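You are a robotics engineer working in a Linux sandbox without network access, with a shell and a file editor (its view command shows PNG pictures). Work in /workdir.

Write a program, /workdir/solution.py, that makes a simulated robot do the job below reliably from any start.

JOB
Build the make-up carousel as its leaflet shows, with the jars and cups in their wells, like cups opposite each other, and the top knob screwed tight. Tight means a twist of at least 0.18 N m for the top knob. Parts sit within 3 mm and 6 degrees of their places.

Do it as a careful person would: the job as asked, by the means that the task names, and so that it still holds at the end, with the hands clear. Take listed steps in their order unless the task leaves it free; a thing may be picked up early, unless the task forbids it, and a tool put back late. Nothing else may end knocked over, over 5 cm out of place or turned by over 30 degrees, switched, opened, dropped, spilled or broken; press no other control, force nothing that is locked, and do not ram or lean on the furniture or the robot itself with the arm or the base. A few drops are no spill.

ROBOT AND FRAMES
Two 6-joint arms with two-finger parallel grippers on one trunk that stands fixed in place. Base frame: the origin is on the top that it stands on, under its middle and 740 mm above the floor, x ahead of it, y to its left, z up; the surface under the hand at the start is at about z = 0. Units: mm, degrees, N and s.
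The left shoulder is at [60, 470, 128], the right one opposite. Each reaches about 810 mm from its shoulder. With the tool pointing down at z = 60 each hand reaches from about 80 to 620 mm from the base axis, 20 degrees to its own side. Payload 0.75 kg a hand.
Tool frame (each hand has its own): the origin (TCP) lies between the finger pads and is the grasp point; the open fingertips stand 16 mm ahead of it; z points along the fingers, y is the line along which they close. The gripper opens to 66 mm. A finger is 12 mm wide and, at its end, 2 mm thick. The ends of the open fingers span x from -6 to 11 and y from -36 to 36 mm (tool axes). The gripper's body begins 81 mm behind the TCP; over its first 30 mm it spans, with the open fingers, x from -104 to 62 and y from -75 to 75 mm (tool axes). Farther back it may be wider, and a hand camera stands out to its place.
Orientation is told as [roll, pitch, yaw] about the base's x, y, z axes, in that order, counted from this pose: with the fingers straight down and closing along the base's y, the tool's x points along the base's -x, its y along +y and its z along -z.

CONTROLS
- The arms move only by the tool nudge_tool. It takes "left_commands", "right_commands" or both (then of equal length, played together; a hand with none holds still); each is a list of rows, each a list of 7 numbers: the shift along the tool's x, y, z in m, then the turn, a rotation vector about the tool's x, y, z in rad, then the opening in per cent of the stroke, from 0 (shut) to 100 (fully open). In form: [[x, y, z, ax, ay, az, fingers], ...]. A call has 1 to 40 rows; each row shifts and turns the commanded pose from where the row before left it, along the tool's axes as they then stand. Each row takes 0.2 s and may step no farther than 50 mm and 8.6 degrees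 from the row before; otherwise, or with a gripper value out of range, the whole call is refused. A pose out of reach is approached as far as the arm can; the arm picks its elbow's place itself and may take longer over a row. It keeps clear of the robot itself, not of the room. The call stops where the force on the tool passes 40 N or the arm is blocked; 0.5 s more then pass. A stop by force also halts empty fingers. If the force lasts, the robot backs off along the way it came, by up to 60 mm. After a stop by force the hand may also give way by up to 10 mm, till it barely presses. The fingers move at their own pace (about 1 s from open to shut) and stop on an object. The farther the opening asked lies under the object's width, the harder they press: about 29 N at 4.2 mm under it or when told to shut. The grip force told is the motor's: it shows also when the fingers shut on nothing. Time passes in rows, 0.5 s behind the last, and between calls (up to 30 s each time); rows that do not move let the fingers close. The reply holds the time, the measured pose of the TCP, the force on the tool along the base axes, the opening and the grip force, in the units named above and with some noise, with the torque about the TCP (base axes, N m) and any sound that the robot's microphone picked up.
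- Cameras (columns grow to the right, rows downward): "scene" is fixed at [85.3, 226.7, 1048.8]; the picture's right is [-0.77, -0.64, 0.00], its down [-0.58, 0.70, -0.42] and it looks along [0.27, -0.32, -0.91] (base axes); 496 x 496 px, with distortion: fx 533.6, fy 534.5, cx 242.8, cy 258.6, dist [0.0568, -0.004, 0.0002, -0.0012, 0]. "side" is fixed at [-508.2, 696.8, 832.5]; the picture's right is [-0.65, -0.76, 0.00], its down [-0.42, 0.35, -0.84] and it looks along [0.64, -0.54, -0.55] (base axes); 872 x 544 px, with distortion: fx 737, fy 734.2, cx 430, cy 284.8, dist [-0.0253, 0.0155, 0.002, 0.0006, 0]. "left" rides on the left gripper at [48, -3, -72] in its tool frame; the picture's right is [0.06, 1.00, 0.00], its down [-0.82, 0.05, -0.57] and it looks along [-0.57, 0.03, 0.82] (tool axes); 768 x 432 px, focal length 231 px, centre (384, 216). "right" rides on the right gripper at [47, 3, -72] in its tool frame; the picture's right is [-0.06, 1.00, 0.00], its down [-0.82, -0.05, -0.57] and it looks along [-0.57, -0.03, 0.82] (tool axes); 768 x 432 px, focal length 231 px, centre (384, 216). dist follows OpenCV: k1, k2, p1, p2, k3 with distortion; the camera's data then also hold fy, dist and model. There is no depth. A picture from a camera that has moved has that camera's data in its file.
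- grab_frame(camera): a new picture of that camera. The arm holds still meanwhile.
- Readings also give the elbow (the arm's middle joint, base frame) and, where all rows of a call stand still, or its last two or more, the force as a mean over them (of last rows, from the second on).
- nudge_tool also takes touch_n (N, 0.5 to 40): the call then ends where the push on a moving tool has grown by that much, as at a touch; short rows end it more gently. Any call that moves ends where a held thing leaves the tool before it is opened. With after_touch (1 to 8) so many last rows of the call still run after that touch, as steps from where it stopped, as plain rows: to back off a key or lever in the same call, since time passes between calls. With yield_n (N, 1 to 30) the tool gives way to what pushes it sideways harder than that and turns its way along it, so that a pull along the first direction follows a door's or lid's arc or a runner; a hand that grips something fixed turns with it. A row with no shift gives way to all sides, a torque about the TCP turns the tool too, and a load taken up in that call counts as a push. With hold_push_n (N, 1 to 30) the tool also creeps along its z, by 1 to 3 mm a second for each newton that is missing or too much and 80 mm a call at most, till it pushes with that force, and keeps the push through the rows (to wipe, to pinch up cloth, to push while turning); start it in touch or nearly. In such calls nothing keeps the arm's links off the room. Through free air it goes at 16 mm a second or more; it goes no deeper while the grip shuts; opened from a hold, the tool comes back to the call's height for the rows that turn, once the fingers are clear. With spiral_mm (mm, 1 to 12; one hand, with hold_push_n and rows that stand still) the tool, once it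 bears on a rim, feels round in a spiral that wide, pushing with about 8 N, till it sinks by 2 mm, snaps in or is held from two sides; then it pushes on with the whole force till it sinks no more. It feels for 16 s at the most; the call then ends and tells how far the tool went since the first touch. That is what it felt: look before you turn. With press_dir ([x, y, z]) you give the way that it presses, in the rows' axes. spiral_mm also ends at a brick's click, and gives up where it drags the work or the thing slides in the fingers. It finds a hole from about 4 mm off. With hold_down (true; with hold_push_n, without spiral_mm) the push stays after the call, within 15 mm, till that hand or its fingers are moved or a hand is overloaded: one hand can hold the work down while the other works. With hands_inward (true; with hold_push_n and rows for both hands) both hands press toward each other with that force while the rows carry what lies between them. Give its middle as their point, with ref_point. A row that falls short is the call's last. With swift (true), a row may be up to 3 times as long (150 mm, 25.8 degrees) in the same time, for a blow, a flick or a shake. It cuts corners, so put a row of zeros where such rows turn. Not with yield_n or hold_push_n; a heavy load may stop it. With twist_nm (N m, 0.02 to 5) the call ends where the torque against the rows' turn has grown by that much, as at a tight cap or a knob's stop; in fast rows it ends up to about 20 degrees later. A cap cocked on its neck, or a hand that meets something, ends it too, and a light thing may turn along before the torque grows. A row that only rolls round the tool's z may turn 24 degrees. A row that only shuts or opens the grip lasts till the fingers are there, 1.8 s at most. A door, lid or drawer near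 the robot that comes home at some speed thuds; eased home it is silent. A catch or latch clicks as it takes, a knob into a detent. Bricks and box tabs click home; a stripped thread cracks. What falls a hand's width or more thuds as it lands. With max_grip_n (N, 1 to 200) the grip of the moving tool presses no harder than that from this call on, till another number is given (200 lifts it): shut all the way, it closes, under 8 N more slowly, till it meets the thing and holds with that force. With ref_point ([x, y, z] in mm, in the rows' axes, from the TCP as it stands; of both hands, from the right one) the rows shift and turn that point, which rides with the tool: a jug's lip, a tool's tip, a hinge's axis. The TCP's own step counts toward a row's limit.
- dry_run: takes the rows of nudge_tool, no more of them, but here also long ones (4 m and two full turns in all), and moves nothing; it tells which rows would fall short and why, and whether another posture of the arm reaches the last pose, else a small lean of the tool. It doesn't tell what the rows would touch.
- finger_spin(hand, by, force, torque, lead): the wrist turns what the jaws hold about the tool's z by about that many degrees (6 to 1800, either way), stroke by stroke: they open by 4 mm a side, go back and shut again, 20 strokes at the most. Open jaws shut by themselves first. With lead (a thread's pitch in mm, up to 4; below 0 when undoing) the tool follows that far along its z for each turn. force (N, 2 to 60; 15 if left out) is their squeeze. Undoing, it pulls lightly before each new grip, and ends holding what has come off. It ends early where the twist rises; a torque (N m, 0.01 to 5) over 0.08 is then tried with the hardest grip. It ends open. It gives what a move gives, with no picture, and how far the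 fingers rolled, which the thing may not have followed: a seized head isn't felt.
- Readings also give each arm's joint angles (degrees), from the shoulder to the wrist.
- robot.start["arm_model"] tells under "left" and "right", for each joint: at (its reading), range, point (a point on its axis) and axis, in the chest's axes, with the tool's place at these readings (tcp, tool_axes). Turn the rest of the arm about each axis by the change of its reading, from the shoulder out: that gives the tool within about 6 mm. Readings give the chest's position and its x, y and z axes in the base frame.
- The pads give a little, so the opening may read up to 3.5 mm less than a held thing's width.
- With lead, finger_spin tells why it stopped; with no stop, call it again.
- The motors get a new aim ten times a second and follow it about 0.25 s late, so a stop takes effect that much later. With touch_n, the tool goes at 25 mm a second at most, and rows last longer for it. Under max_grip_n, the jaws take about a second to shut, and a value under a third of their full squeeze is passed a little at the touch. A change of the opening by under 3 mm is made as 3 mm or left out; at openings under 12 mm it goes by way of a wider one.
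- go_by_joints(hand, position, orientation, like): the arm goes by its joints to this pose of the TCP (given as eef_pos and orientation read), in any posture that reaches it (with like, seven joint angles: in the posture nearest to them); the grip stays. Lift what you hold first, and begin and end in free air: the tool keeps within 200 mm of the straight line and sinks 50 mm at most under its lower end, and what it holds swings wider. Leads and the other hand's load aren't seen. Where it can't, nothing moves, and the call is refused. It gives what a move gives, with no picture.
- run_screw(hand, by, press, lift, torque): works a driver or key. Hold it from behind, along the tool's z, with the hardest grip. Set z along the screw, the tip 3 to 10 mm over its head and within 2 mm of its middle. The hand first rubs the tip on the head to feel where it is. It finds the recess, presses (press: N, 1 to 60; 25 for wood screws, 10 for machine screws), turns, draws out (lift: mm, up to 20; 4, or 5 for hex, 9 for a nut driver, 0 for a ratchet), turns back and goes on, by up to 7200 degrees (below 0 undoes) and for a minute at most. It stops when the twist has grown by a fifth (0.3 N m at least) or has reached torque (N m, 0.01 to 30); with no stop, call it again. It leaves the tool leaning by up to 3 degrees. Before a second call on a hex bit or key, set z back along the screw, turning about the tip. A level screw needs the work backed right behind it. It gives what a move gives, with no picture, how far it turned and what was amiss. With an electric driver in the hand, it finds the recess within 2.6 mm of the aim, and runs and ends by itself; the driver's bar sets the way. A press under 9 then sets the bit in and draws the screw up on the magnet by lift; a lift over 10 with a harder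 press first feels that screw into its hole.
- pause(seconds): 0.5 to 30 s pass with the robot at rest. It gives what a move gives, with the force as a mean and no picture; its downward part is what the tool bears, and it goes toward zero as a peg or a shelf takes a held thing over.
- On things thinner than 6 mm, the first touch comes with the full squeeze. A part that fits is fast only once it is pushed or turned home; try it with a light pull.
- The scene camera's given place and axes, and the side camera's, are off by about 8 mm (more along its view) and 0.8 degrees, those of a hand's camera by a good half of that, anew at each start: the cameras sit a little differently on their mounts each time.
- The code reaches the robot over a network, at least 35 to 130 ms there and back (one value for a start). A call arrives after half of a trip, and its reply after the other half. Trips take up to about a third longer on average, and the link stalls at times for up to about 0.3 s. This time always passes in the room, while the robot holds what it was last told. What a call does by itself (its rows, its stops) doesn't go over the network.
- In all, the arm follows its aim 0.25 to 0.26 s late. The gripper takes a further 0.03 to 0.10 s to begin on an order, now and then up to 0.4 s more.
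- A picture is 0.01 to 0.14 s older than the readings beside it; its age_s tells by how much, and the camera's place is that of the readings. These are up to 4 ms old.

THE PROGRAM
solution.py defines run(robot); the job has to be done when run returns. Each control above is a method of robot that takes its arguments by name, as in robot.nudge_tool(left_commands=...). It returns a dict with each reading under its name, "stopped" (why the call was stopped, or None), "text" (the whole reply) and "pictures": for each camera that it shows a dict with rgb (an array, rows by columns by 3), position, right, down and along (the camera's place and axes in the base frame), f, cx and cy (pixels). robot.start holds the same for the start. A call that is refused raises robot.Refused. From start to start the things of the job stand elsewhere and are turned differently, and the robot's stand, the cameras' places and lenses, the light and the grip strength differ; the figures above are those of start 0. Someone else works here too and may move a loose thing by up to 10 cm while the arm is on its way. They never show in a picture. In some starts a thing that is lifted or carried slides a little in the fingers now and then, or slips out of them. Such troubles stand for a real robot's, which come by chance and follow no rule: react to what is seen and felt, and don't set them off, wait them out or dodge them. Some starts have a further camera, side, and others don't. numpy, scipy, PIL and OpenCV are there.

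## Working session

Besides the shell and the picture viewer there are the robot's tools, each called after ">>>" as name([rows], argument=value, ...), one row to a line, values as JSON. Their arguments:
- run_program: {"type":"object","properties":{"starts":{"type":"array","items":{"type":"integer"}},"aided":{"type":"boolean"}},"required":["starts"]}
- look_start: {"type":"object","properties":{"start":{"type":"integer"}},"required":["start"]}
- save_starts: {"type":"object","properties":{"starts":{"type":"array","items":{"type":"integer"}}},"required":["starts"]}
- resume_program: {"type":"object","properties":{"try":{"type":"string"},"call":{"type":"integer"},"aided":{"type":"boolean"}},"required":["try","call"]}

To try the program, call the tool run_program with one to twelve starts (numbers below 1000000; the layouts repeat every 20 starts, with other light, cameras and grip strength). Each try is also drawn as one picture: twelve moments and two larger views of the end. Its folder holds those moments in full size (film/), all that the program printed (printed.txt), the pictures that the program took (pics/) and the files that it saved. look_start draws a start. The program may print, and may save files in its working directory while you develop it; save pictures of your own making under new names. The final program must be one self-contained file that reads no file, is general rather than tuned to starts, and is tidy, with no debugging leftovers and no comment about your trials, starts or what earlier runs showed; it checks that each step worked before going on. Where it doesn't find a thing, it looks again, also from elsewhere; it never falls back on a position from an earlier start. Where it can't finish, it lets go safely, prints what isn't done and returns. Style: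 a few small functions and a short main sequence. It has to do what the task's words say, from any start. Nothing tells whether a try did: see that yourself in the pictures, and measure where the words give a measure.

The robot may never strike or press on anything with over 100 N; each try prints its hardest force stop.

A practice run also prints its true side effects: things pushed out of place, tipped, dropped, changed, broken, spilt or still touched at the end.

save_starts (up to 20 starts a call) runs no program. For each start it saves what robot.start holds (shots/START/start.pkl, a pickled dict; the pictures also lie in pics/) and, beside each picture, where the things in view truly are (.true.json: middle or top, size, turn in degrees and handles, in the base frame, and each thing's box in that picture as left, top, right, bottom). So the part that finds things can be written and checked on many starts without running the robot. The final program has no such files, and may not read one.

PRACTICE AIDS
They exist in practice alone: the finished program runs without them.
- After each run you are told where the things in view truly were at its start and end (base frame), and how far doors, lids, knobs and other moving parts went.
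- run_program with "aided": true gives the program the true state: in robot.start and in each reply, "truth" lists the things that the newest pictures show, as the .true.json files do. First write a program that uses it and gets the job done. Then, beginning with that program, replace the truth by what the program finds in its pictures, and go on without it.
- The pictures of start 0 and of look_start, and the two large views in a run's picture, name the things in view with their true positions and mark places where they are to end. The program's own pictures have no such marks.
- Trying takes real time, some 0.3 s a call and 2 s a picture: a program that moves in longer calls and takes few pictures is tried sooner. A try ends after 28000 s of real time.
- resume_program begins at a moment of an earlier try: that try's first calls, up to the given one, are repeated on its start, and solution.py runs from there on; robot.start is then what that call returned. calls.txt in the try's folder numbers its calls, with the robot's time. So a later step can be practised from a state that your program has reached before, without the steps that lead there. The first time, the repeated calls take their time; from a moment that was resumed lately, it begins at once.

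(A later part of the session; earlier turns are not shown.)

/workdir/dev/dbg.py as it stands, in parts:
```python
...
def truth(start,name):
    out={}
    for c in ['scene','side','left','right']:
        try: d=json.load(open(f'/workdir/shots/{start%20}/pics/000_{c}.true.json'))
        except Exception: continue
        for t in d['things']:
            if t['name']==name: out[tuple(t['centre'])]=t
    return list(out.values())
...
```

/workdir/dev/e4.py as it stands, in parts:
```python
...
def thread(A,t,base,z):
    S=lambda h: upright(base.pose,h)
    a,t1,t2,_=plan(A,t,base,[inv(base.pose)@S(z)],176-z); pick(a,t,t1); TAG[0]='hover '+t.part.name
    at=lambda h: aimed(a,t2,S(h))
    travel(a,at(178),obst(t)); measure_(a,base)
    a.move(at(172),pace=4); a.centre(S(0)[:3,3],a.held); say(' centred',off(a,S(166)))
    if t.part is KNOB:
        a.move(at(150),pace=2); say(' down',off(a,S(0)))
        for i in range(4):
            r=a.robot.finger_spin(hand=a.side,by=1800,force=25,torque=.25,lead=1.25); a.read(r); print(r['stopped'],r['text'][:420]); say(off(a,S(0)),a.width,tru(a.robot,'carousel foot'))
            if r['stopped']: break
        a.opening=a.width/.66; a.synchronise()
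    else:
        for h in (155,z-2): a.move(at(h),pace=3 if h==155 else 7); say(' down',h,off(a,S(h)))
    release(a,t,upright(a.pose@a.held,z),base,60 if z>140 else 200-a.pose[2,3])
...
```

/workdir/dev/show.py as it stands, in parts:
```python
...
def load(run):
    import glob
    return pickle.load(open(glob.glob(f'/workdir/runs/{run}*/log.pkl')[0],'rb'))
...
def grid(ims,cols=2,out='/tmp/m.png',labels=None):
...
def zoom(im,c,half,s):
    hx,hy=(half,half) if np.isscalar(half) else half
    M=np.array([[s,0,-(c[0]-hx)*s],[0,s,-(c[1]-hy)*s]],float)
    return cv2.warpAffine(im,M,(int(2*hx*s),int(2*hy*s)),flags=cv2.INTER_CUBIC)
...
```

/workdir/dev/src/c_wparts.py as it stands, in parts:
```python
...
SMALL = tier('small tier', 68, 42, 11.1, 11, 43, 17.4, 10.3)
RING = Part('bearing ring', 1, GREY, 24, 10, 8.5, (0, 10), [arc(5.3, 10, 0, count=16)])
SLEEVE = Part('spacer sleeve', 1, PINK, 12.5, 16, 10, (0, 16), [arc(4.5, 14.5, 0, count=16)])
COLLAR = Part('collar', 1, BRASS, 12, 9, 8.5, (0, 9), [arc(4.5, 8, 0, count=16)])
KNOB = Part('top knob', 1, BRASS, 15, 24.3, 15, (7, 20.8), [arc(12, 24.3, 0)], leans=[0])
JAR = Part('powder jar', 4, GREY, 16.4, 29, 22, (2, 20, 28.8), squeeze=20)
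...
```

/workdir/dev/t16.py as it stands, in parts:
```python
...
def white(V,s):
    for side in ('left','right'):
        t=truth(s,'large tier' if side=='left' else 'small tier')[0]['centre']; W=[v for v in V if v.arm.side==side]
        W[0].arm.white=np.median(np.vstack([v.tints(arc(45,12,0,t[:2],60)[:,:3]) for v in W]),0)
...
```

View /workdir/start0/pics/000_scene.png

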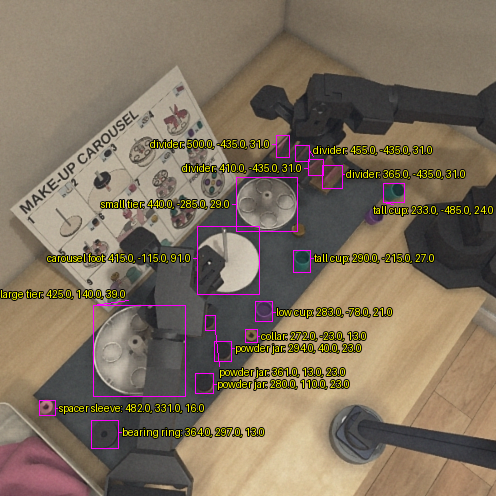

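View /workdir/start0/pics/000_side.png

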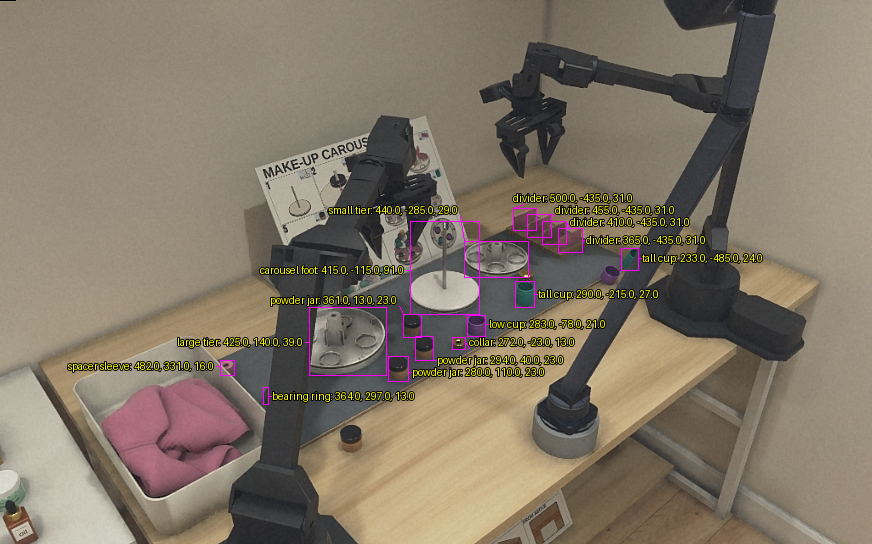

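```bash
cd /workdir/dev; sed -n 52,113p e4.py; tail -40 ../runs/016_start1/printed.txt; python3 - <<'E'
from off import *
for s in range(20):
    out=[]
    for n in ('carousel foot','large tier','small tier','bearing ring','top knob','spacer sleeve','collar'):
        t=truth(s,n); out.append(n.split()[-1][:4]+str([tuple(int(x) for x in u['centre'][:2]) for u in t]).replace(' ',''))
    print(s,*out)
E
```

```text
    v=a.look(); f=v.fit(a.part,a.pose@a.held,[2,2,2,3,3,1],(6,4,3,2,1.5)); say(' in hand',gap(inv(a.pose)@f.pose,a.held),f.support,f.seen,a.width)
    if f.support>.5: a.held=inv(a.pose)@f.pose
    v.cover(carried(a.pose@a.held,a.part.surface())); f=v.fit(base.part,base.pose,[3,3,2,.5,.5,4]); say(' base',gap(f.pose,base.pose),f.support,f.seen)
    if f.support>.4 and f.seen>.2: base.pose=upright(f.pose,f.pose[2,3])
def aimed(a,tool,seat):
    if a.part is DIVIDER: return seat@spin(180*round(bearing((inv(seat)@tool@a.held)[:,0])/180))@inv(a.held)
    return frame(seat[:3,3],(0,0,bearing((tool@a.held)[:,0])))@inv(a.held)
def off(a,seat): return (inv(seat)@a.pose@a.held)[:3,3]
def release(a,t,seat,base,up):
    part=a.part; a.grip(part.width+7); a.part=None; t.pose=seat; TAG[0]='placed '+part.name
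    a.move(raised(a.pose,up),pace=15); v=a.look(); f=v.fit(base.part,base.pose,[3,3,2,.5,.5,4]); say(' base',gap(f.pose,base.pose),f.support,f.seen)
    rel=inv(base.pose)@seat
    if f.support>.4 and f.seen>.2: base.pose=upright(f.pose,f.pose[2,3])
    f=v.fit(part,base.pose@rel,[2,2,3,5,5,2],(5,3,2,1.5)); say(' placed',gap(inv(base.pose@rel)@f.pose,np.eye(4)),f.support,f.seen)
def divider(A,t,rels):
    seat=lambda:BIG.pose@rel
    a,t1,t2,rel=plan(A,t,BIG,rels,70); pick(a,t,t1); TAG[0]='hover divider'
    at=lambda out,up: aimed(a,t2,seat()@frame((out,0,up)))
    travel(a,at(6,42),obst(t)); measure_(a,BIG)
    a.move(at(2.5,40),pace=3); a.centre((seat()@frame((2.5,0,0)))[:3,3],a.held,.8); say(' centred',off(a,seat()))
    for out,up in ((2.5,22),(-1,20),(-1,-2)): a.move(at(out,up),pace=3); say(' down',out,up,off(a,seat()))
    release(a,t,seat(),BIG,60)
def well(A,t,base,rels,top):
    seat=lambda:base.pose@rel
    a,t1,t2,rel=plan(A,t,base,rels,60); pick(a,t,t1); TAG[0]='hover '+t.part.name
    at=lambda up: aimed(a,t2,raised(seat(),up))
    travel(a,at(top+12),obst(t)); measure_(a,base)
    a.move(at(top+6),pace=3); a.centre(seat()[:3,3],a.held,.4); say(' centred',off(a,seat()))
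    a.move(at(-3),pace=2); say(' down',off(a,seat()))
    if off(a,seat())[2]>2:
        for dx,dy in ((2,0),(0,2),(-2,0),(0,-2)):
            a.move(frame((dx,dy,0))@at(-3),pace=1); say(' wiggle',off(a,seat()))
            if off(a,seat())[2]<2: break
    release(a,t,seat(),base,55)
def thread(A,t,base,z):
    S=lambda h: upright(base.pose,h)
    a,t1,t2,_=plan(A,t,base,[inv(base.pose)@S(z)],176-z); pick(a,t,t1); TAG[0]='hover '+t.part.name
    at=lambda h: aimed(a,t2,S(h))
    travel(a,at(178),obst(t)); measure_(a,base)
    a.move(at(172),pace=4); a.centre(S(0)[:3,3],a.held); say(' centred',off(a,S(166)))
    if t.part is KNOB:
        a.move(at(150),pace=2); say(' down',off(a,S(0)))
        for i in range(4):
            r=a.robot.finger_spin(hand=a.side,by=1800,force=25,torque=.25,lead=1.25); a.read(r); print(r['stopped'],r['text'][:420]); say(off(a,S(0)),a.width,tru(a.robot,'carousel foot'))
            if r['stopped']: break
        a.opening=a.width/.66; a.synchronise()
    else:
        for h in (155,z-2): a.move(at(h),pace=3 if h==155 else 7); say(' down',h,off(a,S(h)))
    release(a,t,upright(a.pose@a.held,z),base,60 if z>140 else 200-a.pose[2,3])
def shake(a,T):
    m,b=a.slack(a.nearest(T)); TAG[0]='shake'
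    a.play([m+b*k for k in (3,3,-2.5,-2.5,2.1,2.1,-1.8,-1.8,1.5,1.5,-1.3,-1.3,1.1,1.1,-.9,-.9,.7,.7,-.5,-.5,0,0)]); return a.q-a.nearest(T)
def run(robot):
  try:
    A=resumed_arms(robot,pickle.load(open('/workdir/shots/1/start.pkl','rb')),pickle.load(open('/workdir/dev/err1.pkl','rb')))
    for a,o,s in ((A[1],A[0],1),(A[0],A[1],-1)):
        travel(o,PARK[o.side],obst())
        for T in (pointing((410,-435*s,165),90*s,-10),pointing((200,-50,215),-30*s,-10),pointing((260,-200*s,110),0,0),pointing((160,-20,215),60*s,10),pointing((400,0,100),40*s,20),pointing((300,-200*s,110),170*s,20)):
            TAG[0]='travel'; travel(a,T,obst()); e1=shake(a,T); a.synchronise(a.aim); e2=shake(a,T); say(a.side,'shake',e1,'synced',e2)
            for h in (-10,-20,-10,0):
                TAG[0]='stroke'; a.move(raised(T,h),pace=3); say('   ',h,a.q-a.nearest(raised(T,h)),gap(a.pose,raised(T,h))[:3])
  finally: save(robot)
    -10 [-0.04 -0.07 -0.05 -0.06 -0.19  0.13] [ 0.9  -0.22  0.66]
    0 [-0.04 -0.19  0.   -0.06 -0.14 -0.  ] [ 0.44 -0.34  1.15]
right shake [ 0.06 -0.34 -0.49  0.1   0.14 -0.14] synced [ 0.15 -0.15 -0.27 -0.08 -0.01  0.18]
    -10 [ 0.11 -0.13 -0.17 -0.07  0.06  0.25] [-0.52  0.38  1.84]
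    -20 [ 0.1  -0.26  0.11  0.02 -0.2   0.24] [-0.82  0.28  1.44]
    -10 [ 0.05 -0.17 -0.39  0.1  -0.04 -0.07] [-0.21  1.38  3.46]
    0 [ 0.1  -0.23 -0.12  0.03  0.01  0.22] [-0.81  0.27  2.45]
right shake [-0.   -0.15 -0.21 -0.01 -0.11 -0.2 ] synced [-0.11 -0.18 -0.13  0.08 -0.1  -0.14]
    -10 [ 0.04 -0.22 -0.17 -0.25 -0.12  0.36] [1.37 0.87 2.12]
    -20 [ 0.01 -0.09 -0.26  0.06 -0.06 -0.19] [0.88 1.56 1.76]
    -10 [-0.03 -0.25 -0.14  0.12 -0.24 -0.26] [0.88 1.57 2.14]
    0 [-0.02 -0.2  -0.19 -0.07 -0.01 -0.2 ] [0.97 0.68 2.1 ]
right shake [-0.01 -0.3  -0.45 -0.16 -0.01  0.15] synced [-0.04 -0.28 -0.38 -0.23 -0.18 -0.17]
    -10 [-0.07 -0.21 -0.19 -0.11 -0.07 -0.18] [1.07 0.4  2.87]
    -20 [-0.04 -0.35 -0.05 -0.17 -0.27 -0.2 ] [0.96 0.49 3.28]
    -10 [-0.04 -0.24 -0.27  0.17 -0.05 -0.2 ] [-0.13  0.8   3.49]
    0 [-0.03 -0.27 -0.31  0.03 -0.04 -0.09] [0.29 0.7  3.99]
Traceback (most recent call last):
  File "solution.py", line 685, in run
    TAG[0]='travel'; travel(a,T,obst()); e1=shake(a,T); a.synchronise(a.aim); e2=shake(a,T); say(a.side,'shake',e1,'synced',e2)
                                            ~~~~~^^^^^
  File "solution.py", line 678, in shake
    a.play([m+b*k for k in (3,3,-2.5,-2.5,2.1,2.1,-1.8,-1.8,1.5,1.5,-1.3,-1.3,1.1,1.1,-.9,-.9,.7,.7,-.5,-.5,0,0)]); return a.q-a.nearest(T)
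    ~~~~~~^^^^^^^^^^^^^^^^^^^^^^^^^^^^^^^^^^^^^^^^^^^^^^^^^^^^^^^^^^^^^^^^^^^^^^^^^^^^^^^^^^^^^^^^^^^^^^^^^^^^^^^^
  File "solution.py", line 573, in logged_play
    try: _play(self,commands,**k)
         ~~~~~^^^^^^^^^^^^^^^^^^^
  File "solution.py", line 178, in play
    self.read(self.robot.nudge_tool(**{self.side + '_commands': rows[first:first + 40]}, **options))
              ~~~~~~~~~~~~~~~~~~~~~^^^^^^^^^^^^^^^^^^^^^^^^^^^^^^^^^^^^^^^^^^^^^^^^^^^^^^^^^^^^^^^^
Refused: row 3 steps farther than a row can; nothing moved
0 foot[(415,-115)] tier[(425,140)] tier[(440,-285)] ring[(364,297)] knob[] slee[(482,331)] coll[(272,-23)]
1 foot[(390,-85)] tier[(425,140)] tier[(428,-301)] ring[(170,125)] knob[] slee[(411,324)] coll[(441,259)]
2 foot[(412,37)] tier[(425,240)] tier[(440,-185)] ring[(179,251)] knob[] slee[(440,419)] coll[(272,105)]
3 foot[(423,57)] tier[(425,240)] tier[(421,-183)] ring[(132,216)] knob[] slee[(418,404)] coll[(272,77)]
4 foot[(421,31)] tier[(425,240)] tier[(440,-185)] ring[(374,409)] knob[] slee[(479,405)] coll[(272,77)]
5 foot[(425,-93)] tier[(425,140)] tier[(440,-285)] ring[(170,192)] knob[] slee[(473,285)] coll[(272,-23)]
6 foot[(429,36)] tier[(425,240)] tier[(440,-185)] ring[(179,291)] knob[] slee[(471,404)] coll[(275,93)]
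7 foot[(418,33)] tier[(425,240)] tier[(440,-185)] ring[(359,388)] knob[] slee[(423,421)] coll[(282,44)]
8 foot[(437,-33)] tier[(425,190)] tier[(440,-235)] ring[(350,340)] knob[] slee[(478,368)] coll[(272,27)]
9 foot[(450,2)] tier[(425,240)] tier[(397,-193)] ring[(130,223)] knob[] slee[(440,390)] coll[(331,84)]
10 foot[(390,15)] tier[(425,240)] tier[(433,-204)] ring[(129,243)] knob[] slee[(383,432)] coll[(326,-130)]
11 foot[(390,15)] tier[(425,240)] tier[(440,-185)] ring[(163,337)] knob[] slee[(424,425)] coll[(272,77)]
12 foot[(390,15)] tier[(425,240)] tier[(440,-185)] ring[(350,390)] knob[] slee[(455,416)] coll[(334,-122)]
13 foot[(390,15)] tier[(425,240)] tier[(418,-184)] ring[(380,387)] knob[] slee[(440,390)] coll[(282,15)]
14 foot[(445,-95)] tier[(425,140)] tier[(404,-304)] ring[(175,121)] knob[] slee[(428,333)] coll[(378,14)]
15 foot[(402,37)] tier[(425,240)] tier[(417,-187)] ring[(350,390)] knob[] slee[(400,395)] coll[(286,-52)]
16 foot[(400,-9)] tier[(425,240)] tier[(440,-185)] ring[(357,411)] knob[] slee[(482,400)] coll[(342,98)]
17 foot[(390,15)] tier[(425,240)] tier[(440,-185)] ring[(368,385)] knob[] slee[(484,378)] coll[(357,120)]
18 foot[(390,15)] tier[(425,240)] tier[(440,-185)] ring[(377,419)] knob[] slee[(480,409)] coll[(291,99)]
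19 foot[(390,-85)] tier[(425,140)] tier[(440,-285)] ring[(192,194)] knob[] slee[(444,326)] coll[(272,-23)]
```

```bash
cd /workdir/dev; for r in 014 015 017; do echo == $r; grep -n -A14 "plan divider" ../runs/${r}_start1/printed.txt | cut -c1-150 | head -64; done; python3 - <<'E'
from off import *
D=load('017_start1'); P=[e for e in D['log'] if e['kind']=='pic']; print([(i,e['tag']) for i,e in enumerate(P)][:30])
E
```

```text
== 014
3:plan divider right -0.35 -1.22 lean 10.0 yaws 90.0 -30.0 turn 0 seat -30.0
4- seen [ 0.26 -3.3   0.19  0.03  0.    0.14] 0.88 1.0
5- at [ 1.46  0.37  2.05  0.11 -0.28 -0.18]
6- gripped 2.9 25.0
7- in hand [ 0.69 -0.36  0.22 -0.67 -1.08 -0.21] 0.85 0.5 2.9
8- base [-0.32 -0.18 -0.66  0.15  0.2  -0.01] 0.89 0.44
9- centred [ 2.45  0.69 43.34]
10- down 2.5 22 [ 2.88  3.05 25.44]
11- down -1 20 [ 1.84  1.85 22.64]
12- down -1 -2 [ 1.52  8.44 12.96]
13- base [-0.36  0.41  0.12  0.01  0.05  3.68] 0.75 0.62
14- placed [-0.1   0.56  0.15 -2.58  0.06  0.93] 0.4 1.0
15:plan divider right -0.36 -1.83 lean 10.0 yaws 90.0 63.67 turn 0 seat 63.67
16- seen [ 0.25 -3.41  0.26  0.03 -0.    0.16] 0.88 1.0
17- at [ 1.41  0.59  2.22 -0.1  -0.32  0.12]
18- gripped 2.9 25.1
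19- in hand [-0.6  -0.64 -0.03 -0.98  0.73  0.02] 0.83 0.46 2.9
20- base [ 0.06  0.   -0.03 -0.05 -0.06 -0.05] 0.83 0.44
21- centred [ 3.27  0.13 55.41]
22- down 2.5 22 [ 3.44  0.43 25.04]
23- down -1 20 [ 2.8  -0.11 24.39]
24- down -1 -2 [ 2.44  0.81 11.15]
25- base [ 0.03 -0.91 -0.34 -0.04 -0.03  0.55] 0.79 0.55
26- placed [ 1.35 -0.05  3.08 -0.08  1.68 -0.57] 0.88 1.0
27:plan divider right -1.16 -0.12 lean 20.0 yaws 90.0 64.17 turn 0 seat -115.83
28- seen [ 0.13 -0.64  0.14 -0.01 -0.07  0.17] 0.82 1.0
29- at [ 2.91  0.23  3.17  0.04 -0.39  0.05]
30- gripped 2.9 24.6
31- in hand [-0.07 -1.28 -0.35  0.22  0.65 -0.3 ] 0.85 0.32 2.9
32- base [ 0.    0.39  0.52  0.21 -0.23 -0.08] 0.69 0.45
33- centred [ 1.98 -0.14 47.11]
34- down 2.5 22 [-0.5  -0.26 24.26]
35- down -1 20 [-0.61 -0.78 21.39]
36- down -1 -2 [-1.86 -0.93 -0.48]
37- base [ 1.11  2.07  0.14  0.18 -0.23 -0.46] 0.73 0.59
38- placed [ 0.27  0.05 -0.87 -0.28 -0.84  0.04] 0.97 1.0
39:plan divider right -0.38 -0.77 lean 10.0 yaws 90.0 108.64 turn -45 seat 108.64
40- turn at [ 1.69  2.11  3.28  0.44 -0.22  0.05]
41- turned [ 1.63  1.96  3.38  0.4  -0.16 -0.06]
42- base [ 0.    0.19 -0.25  0.03 -0.12 -1.05] 0.75 0.82
43- seen [ 0.24 -3.47  0.37  0.04 -0.    0.18] 0.88 1.0
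44- at [ 3.43  1.08  2.64 -0.11 -0.25  0.27]
45- gripped 2.9 25.5
46- in hand [-1.1  -0.91  0.26 -1.51  1.07 -0.01] 0.71 0.46 2.9
47- base [-0.2   0.12 -0.12 -0.17 -0.18 -0.09] 0.87 0.44
48- centred [ 2.52 -0.69 52.49]
49- down 2.5 22 [ 3.18 -1.61 26.96]
50- down -1 20 [ 2.13 -0.96 24.48]
51- down -1 -2 [ 3.53 -2.41 10.93]
52- base [ 0.04 -1.21  0.37 -0.4  -0.17 -1.04] 0.84 0.55
53- placed [ 0.62 -0.09 -0.41  0.14  2.31 -1.28] 0.58 0.73
== 015
== 017
3:plan divider right -0.35 -0.63 lean 10.0 yaws 90.0 60.0 turn 0 seat 60.0
4- seen [ 0.25 -3.77  0.15  0.03 -0.    0.23] 0.88 1.0
5- at [-0.33  0.64  0.34 -0.    0.01 -0.13]
6- gripped 2.9 24.8
7- in hand [ 0.16  0.3  -0.19  0.4  -0.24  0.73] 0.77 0.5 2.9
8- base [-0.22  0.27 -0.47 -0.13  0.02 -0.12] 0.85 0.44
9- centred [ 2.34  0.21 39.31]
10- down 2.5 20 [ 1.53 -0.03 22.25]
11- down -2.5 19 [-3.37  0.48 20.41]
12- down -2.5 -3 [-3.07  0.84  0.92]
13- base [-0.12  0.41  0.08 -0.13 -0.02  0.59] 0.8 0.59
14- placed [ 0.27  0.04  1.74 -0.16 -0.57 -0.69] 1.0 1.0
15:plan divider right -0.36 -1.47 lean 10.0 yaws 90.0 -29.53 turn 0 seat -29.53
16- seen [ 0.39 -3.44  0.23  0.04  0.    0.26] 0.62 1.0
17- at [ 0.3   0.72  1.01 -0.11 -0.12 -0.11]
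18- gripped 2.9 25.1
19- in hand [ 0.37 -0.03  0.11 -0.09 -0.7   0.48] 0.77 0.5 2.9
20- base [ 0.08 -0.15 -0.05  0.23  0.28  0.1 ] 0.89 0.44
21- centred [ 2.18 -0.29 38.6 ]
22- down 2.5 20 [ 2.47  0.27 21.02]
23- down -2.5 19 [ 2.13  0.82 20.17]
24- down -2.5 -3 [ 1.67  7.45 11.2 ]
25- in hand [-0.74 -0.03  0.06 -0.06  0.82  0.26] 0.77 0.5 2.9
26- base [-0.88 -0.47  0.05  0.15  0.33  3.92] 0.85 0.46
27- centred [ 2.57 -0.45 39.81]
28- down 2.5 20 [ 2.38 -0.68 21.22]
29- down -2.5 19 [-3.81 -0.42 19.44]
--
33:plan divider right -0.49 -1.67 lean 10.0 yaws 90.0 64.61 turn 0 seat -115.39
34- seen [ 0.15 -0.05 -0.8  -0.27  0.02  0.16] 0.79 1.0
35- at [ 0.5   0.34 -0.27  0.07  0.15 -0.16]
36- gripped 2.9 24.7
37- in hand [-0.11  0.49  0.16 -0.72 -0.3   0.32] 0.8 0.32 2.9
38- base [-0.2   0.24 -0.06  0.19 -0.19 -0.05] 0.81 0.36
39- centred [ 2.44 -0.38 37.19]
40- down 2.5 20 [ 1.74 -0.76 21.08]
41- down -2.5 19 [-0.82 -1.04 19.03]
42- down -2.5 -3 [-0.94 -1.57  0.29]
43- base [ 0.73  0.89 -0.05  0.1  -0.08 -1.16] 0.8 0.52
44- placed [ 0.23 -0.48 -0.38 -0.44 -0.94  0.17] 0.98 1.0
45:plan divider right -0.38 -0.57 lean 10.0 yaws 90.0 108.39 turn -45 seat 108.39
46- turn at [-0.43  0.63  3.08  0.12 -0.04  0.09]
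47- turned [ 0.52  0.28  3.08  0.32 -0.1   0.18]
48- base [-0.21  0.01 -0.    0.   -0.1   0.42] 0.8 0.84
49- seen [ 0.03 -3.39  0.21  0.03 -0.    0.23] 0.73 1.0
50- at [-0.58 -0.2   0.83 -0.12 -0.05 -0.12]
51- gripped 2.9 24.8
52- in hand [ 0.45  0.33  0.22  0.34 -0.85  0.38] 0.81 0.5 2.9
53- base [-0.14 -0.19 -0.11 -0.15 -0.17 -0.06] 0.89 0.44
54- centred [ 2.58  0.43 34.97]
55- down 2.5 20 [ 3.31  0.6  22.03]
56- down -2.5 19 [ 0.66  2.16 19.24]
57- down -2.5 -3 [-2.1  -1.71  7.56]
58- in hand [-0.33  0.03  0.49  0.   -0.08  0.24] 0.88 0.5 2.9
59- base [ 0.67 -1.39  0.4  -0.39 -0.19 -1.02] 0.87 0.44
[(0, 'park'), (1, 'park'), (2, 'pick divider'), (3, 'hover divider'), (4, 'placed divider'), (5, 'pick divider'), (6, 'hover divider'), (7, 'hover divider'), (8, 'placed divider'), (9, 'pick divider'), (10, 'hover divider'), (11, 'placed divider'), (12, 'turned'), (13, 'pick divider'), (14, 'hover divider'), (15, 'hover divider'), (16, 'hover divider'), (17, 'hover divider'), (18, 'placed divider'), (19, 'pick powder jar'), (20, 'hover powder jar'), (21, 'placed powder jar'), (22, 'pick powder jar'), (23, 'hover powder jar'), (24, 'placed powder jar'), (25, 'turned'), (26, 'pick powder jar'), (27, 'hover powder jar'), (28, 'placed powder jar'), (29, 'turned')]
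```

```bash
cd /workdir/dev; python3 - <<'E'
from off import *
D=load('017_start1'); P=[e for e in D['log'] if e['kind']=='pic']
grid([zoom(P[i]['pic']['rgb'],(384,216),(220,150),2) for i in (3,4,12,18)],2)
E
```

```text
(no output)
```

View /tmp/m.png

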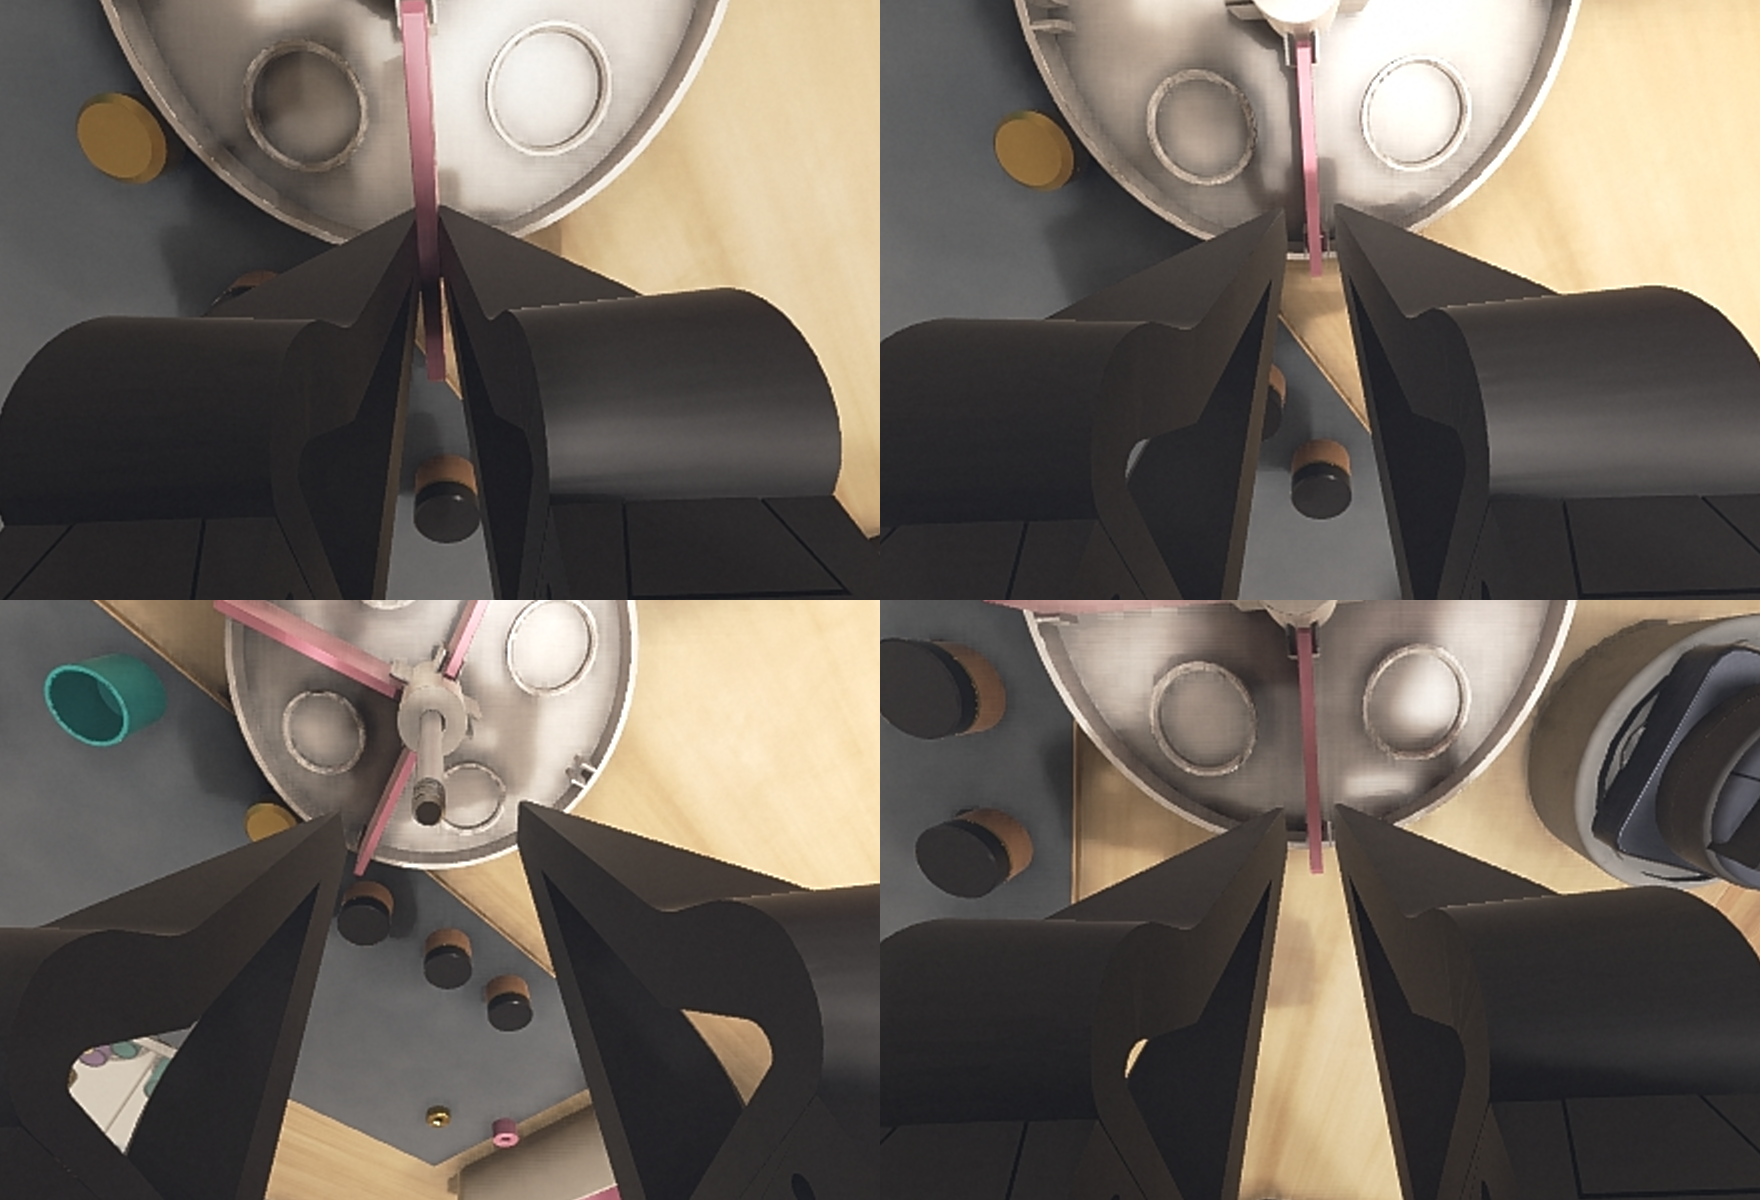

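```bash
cd /workdir/dev; cut -c1-190 ../runs/020_start1/printed.txt | head -60; python3 - <<'E'
from off import *
for s in range(20):
    S=pickle.load(open(f'/workdir/shots/{s}/start.pkl','rb')); print(s,S['left_eef_pos'],S['right_eef_pos'],end=' | ' if s%2==0 else '\n')
print(S['arm_model']['left']['range'])
E
```

```text
[162.89 -17.78 174.03] [ 77.25  21.79  70.46  -0.72  88.55 109.94]
knob [163.49 -18.1  152.04] 0.87 16 -86.0 -140.0
h 20 press 8 [-0.5  -0.07  0.52] [0.8, 2.8, 7.7] 24.9
 lag [0.53 0.64 0.49 0.8  0.8  0.9  1.2  1.32 1.13 1.18 0.26 1.1  1.42 1.69 1.96 1.98 2.63 2.23 1.72 0.38 0.77]
 tq [0.04 0.04 0.07 0.06 0.04 0.08 0.15 0.17 0.21 0.13 0.05 0.13 0.24 0.21 0.26 0.32 0.33 0.31 0.28 0.08 0.1 ]
 w [28.8 28.8 28.8 28.8 28.1 28.1 28.4] z [ 0.42  0.43  0.33  0.13 -0.37 -0.47 -0.57] xy [-5.12  1.11]
knob [163.72 -17.87 151.87] 0.95 16 -87.0 147.0
h 20 press 8 [-0.23 -0.8   0.51] [0.3, 2.4, 9.3] 25.1
 lag [-0.94 -1.53 -1.92 -0.95 -0.37 -0.47 -0.46]
 tq [-0.17 -0.2  -0.29 -0.15 -0.06 -0.05 -0.05]
 w [28.1 28.1 28.1] z [0.41 0.31 0.41] xy [ 0.17 -0.5 ]
knob [163.16 -18.16 152.17] 0.91 16 -87.0 -144.0
h 15 press 8 [0.32 0.29 0.43] [0.4, 1.5, 8.8] 25.1
 lag [0.6  0.42 0.79 0.8  1.11 1.07 1.11 1.46 1.41 1.4  1.3  1.01 0.48 1.49 1.87 2.25 2.37 2.15 1.8  0.26 0.7 ]
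 tq [0.06 0.07 0.1  0.05 0.14 0.16 0.16 0.23 0.21 0.21 0.18 0.14 0.06 0.17 0.25 0.3  0.34 0.31 0.22 0.08 0.13]
 w [28.8 28.8 28.8 28.8 28.1 28.1 28.4] z [ 0.32  0.23  0.23  0.02 -0.28 -0.48 -0.47] xy [-4.6   1.27]
knob [163.66 -18.12 152.  ] 0.9 16 -87.0 146.0
h 15 press 8 [ 0.03 -0.75  3.02] [0.2, 3.3, 9.8] 24.7
 lag [-0.94 -1.4  -1.99 -1.04 -0.76 -0.64 -0.41]
 tq [-0.16 -0.19 -0.33 -0.18 -0.05 -0.05 -0.03]
 w [28.1 28.1 28.1] z [2.91 2.71 3.02] xy [ 0.83 -0.25]
knob [163.15 -18.03 152.21] 0.96 16 -87.0 -145.0
h 20 press 11 [0.24 0.06 2.22] [-0.1, -1.1, 7.3] 25.6
 lag [0.65 0.44 0.75 0.82 0.95 1.01 1.32 1.52 1.84 1.74 1.   1.   0.51 1.16 1.62 2.1  2.   2.   0.55 0.63 0.9 ]
 tq [ 0.02  0.1   0.05  0.09  0.09  0.14  0.14  0.22  0.26  0.21  0.13  0.16 -0.01  0.14  0.28  0.3   0.29  0.3   0.04  0.09  0.14]
 w [29.2 29.2 29.2 29.2 28.4 28.1 28.4] z [ 2.13  2.12  2.02  1.92  0.42 -0.29 -0.38] xy [-4.98  0.74]
knob [163.44 -18.38 151.89] 0.95 16 -87.0 148.0
h 20 press 8 [-0.25 -0.2   0.02] [0.7, 3.2, 9.2] 25.1
 lag [-0.63 -1.5  -1.86 -1.43 -0.59 -0.42 -0.53]
 tq [-0.08 -0.17 -0.26 -0.17 -0.04 -0.02 -0.04]
 w [28.1 28.1 28.1] z [-0.07 -0.38 -0.18] xy [ 0.04 -0.1 ]
knob [162.91 -18.48 152.08] 0.88 16 -87.0 -144.0
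h 15 press 5 [0.07 0.11 0.13] [-0.5, 0.3, 2.4] 24.8
 lag [0.48 0.41 0.68 0.8  0.87 1.08 0.78 1.65 1.58 1.31 1.21 0.68 0.65 1.26 2.04 2.3  2.31 2.36 1.91 2.01 0.75]
 tq [0.09 0.04 0.05 0.06 0.11 0.15 0.15 0.2  0.2  0.18 0.21 0.06 0.09 0.23 0.26 0.26 0.29 0.38 0.27 0.26 0.15]
 w [28.8 28.8 28.8 28.8 28.1 28.1 28.4] z [ 0.03  0.02 -0.08 -0.18  0.12 -0.08  0.02] xy [-3.44  0.99]
knob [163.15 -18.24 151.99] 0.9 16 -87.0 143.0
h 15 press 8 [-0.27  0.37  1.74] [0.5, 1.1, 8.1] 24.4
 lag [-1.6  -2.25 -1.85 -1.03 -0.91 -0.4  -0.27]
 tq [-0.27 -0.33 -0.28 -0.16 -0.07  0.   -0.05]
 w [28.1 28.1 28.1] z [1.64 1.54 1.64] xy [-0.28  0.17]
knob [162.8  -18.07 152.02] 0.95 16 -87.0 -144.0
h 11 press 8 [ 0.08 -0.11  3.33] [0.0, 2.0, 9.7] 24.8
 lag [0.41 0.53 0.8  0.41 1.07 0.78 1.54 1.43 1.72 1.71 1.61 1.27 0.16 0.74 1.92 1.91 2.6  1.88 1.68 1.59 1.1 ]
 tq [0.08 0.07 0.06 0.09 0.1  0.13 0.16 0.2  0.24 0.24 0.18 0.12 0.01 0.07 0.24 0.29 0.31 0.29 0.26 0.21 0.12]
 w [28.8 28.8 28.8 28.8 27.  26.6 27. ] z [3.24 3.13 3.14 3.03 2.03 1.34 0.53] xy [-1.84 -0.01]
knob [163.35 -19.24 151.82] 0.89 16 -88.0 145.0
h 11 press 8 [0.02 0.37 0.52] [1.5, 2.7, 8.7] 24.3
 lag [-0.77 -1.43 -1.77 -1.32 -0.55 -0.28 -0.2 ]
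 tq [-0.1  -0.19 -0.26 -0.15 -0.06 -0.06 -0.05]
 w [26.3 26.3 26.3] z [ 0.22 -0.28 -0.28] xy [-0.28 -0.03]
knob [163.05 -19.32 152.13] 0.89 16 -88.0 -143.0
0 [347.2, 62.4, 222.5] [329.8, -255.4, 280.0] | 1 [347.1, 63.9, 221.8] [353.9, -220.4, 223.4]
2 [350.4, 226.5, 224.2] [333.0, -116.9, 223.3] | 3 [318.6, 151.2, 266.4] [345.7, -67.9, 222.5]
4 [368.3, 195.2, 224.1] [322.8, -141.5, 223.6] | 5 [336.1, 107.5, 223.7] [395.7, -470.1, 218.9]
6 [313.8, 162.2, 261.0] [339.1, -96.4, 222.7] | 7 [323.7, 141.9, 277.9] [329.0, -127.8, 270.6]
8 [325.9, 133.4, 223.9] [358.3, -213.2, 224.2] | 9 [362.6, 206.3, 224.0] [326.8, -132.3, 223.5]
10 [329.8, 123.3, 222.9] [337.6, -100.2, 222.4] | 11 [317.0, 154.5, 258.8] [326.1, -133.9, 222.3]
12 [366.4, 199.0, 222.5] [343.6, -79.7, 221.7] | 13 [362.3, 207.1, 222.9] [333.0, -116.2, 222.3]
14 [346.6, 61.3, 222.4] [312.1, -164.7, 224.3] | 15 [366.3, 198.8, 223.7] [323.7, -139.5, 262.2]
16 [325.7, 136.5, 277.2] [315.9, -157.9, 258.6] | 17 [316.3, 156.6, 222.6] [334.2, -113.3, 248.0]
18 [356.7, 216.6, 223.3] [324.4, -137.9, 222.7] | 19 [345.3, 70.4, 221.9] [369.6, -193.1, 223.1]
[[-175.0, 175.0], [-104.0, 70.0], [0.0, 0.0], [2.0, 178.0], [-175.0, 175.0], [-105.0, 126.0], [-175.0, 175.0]]
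```

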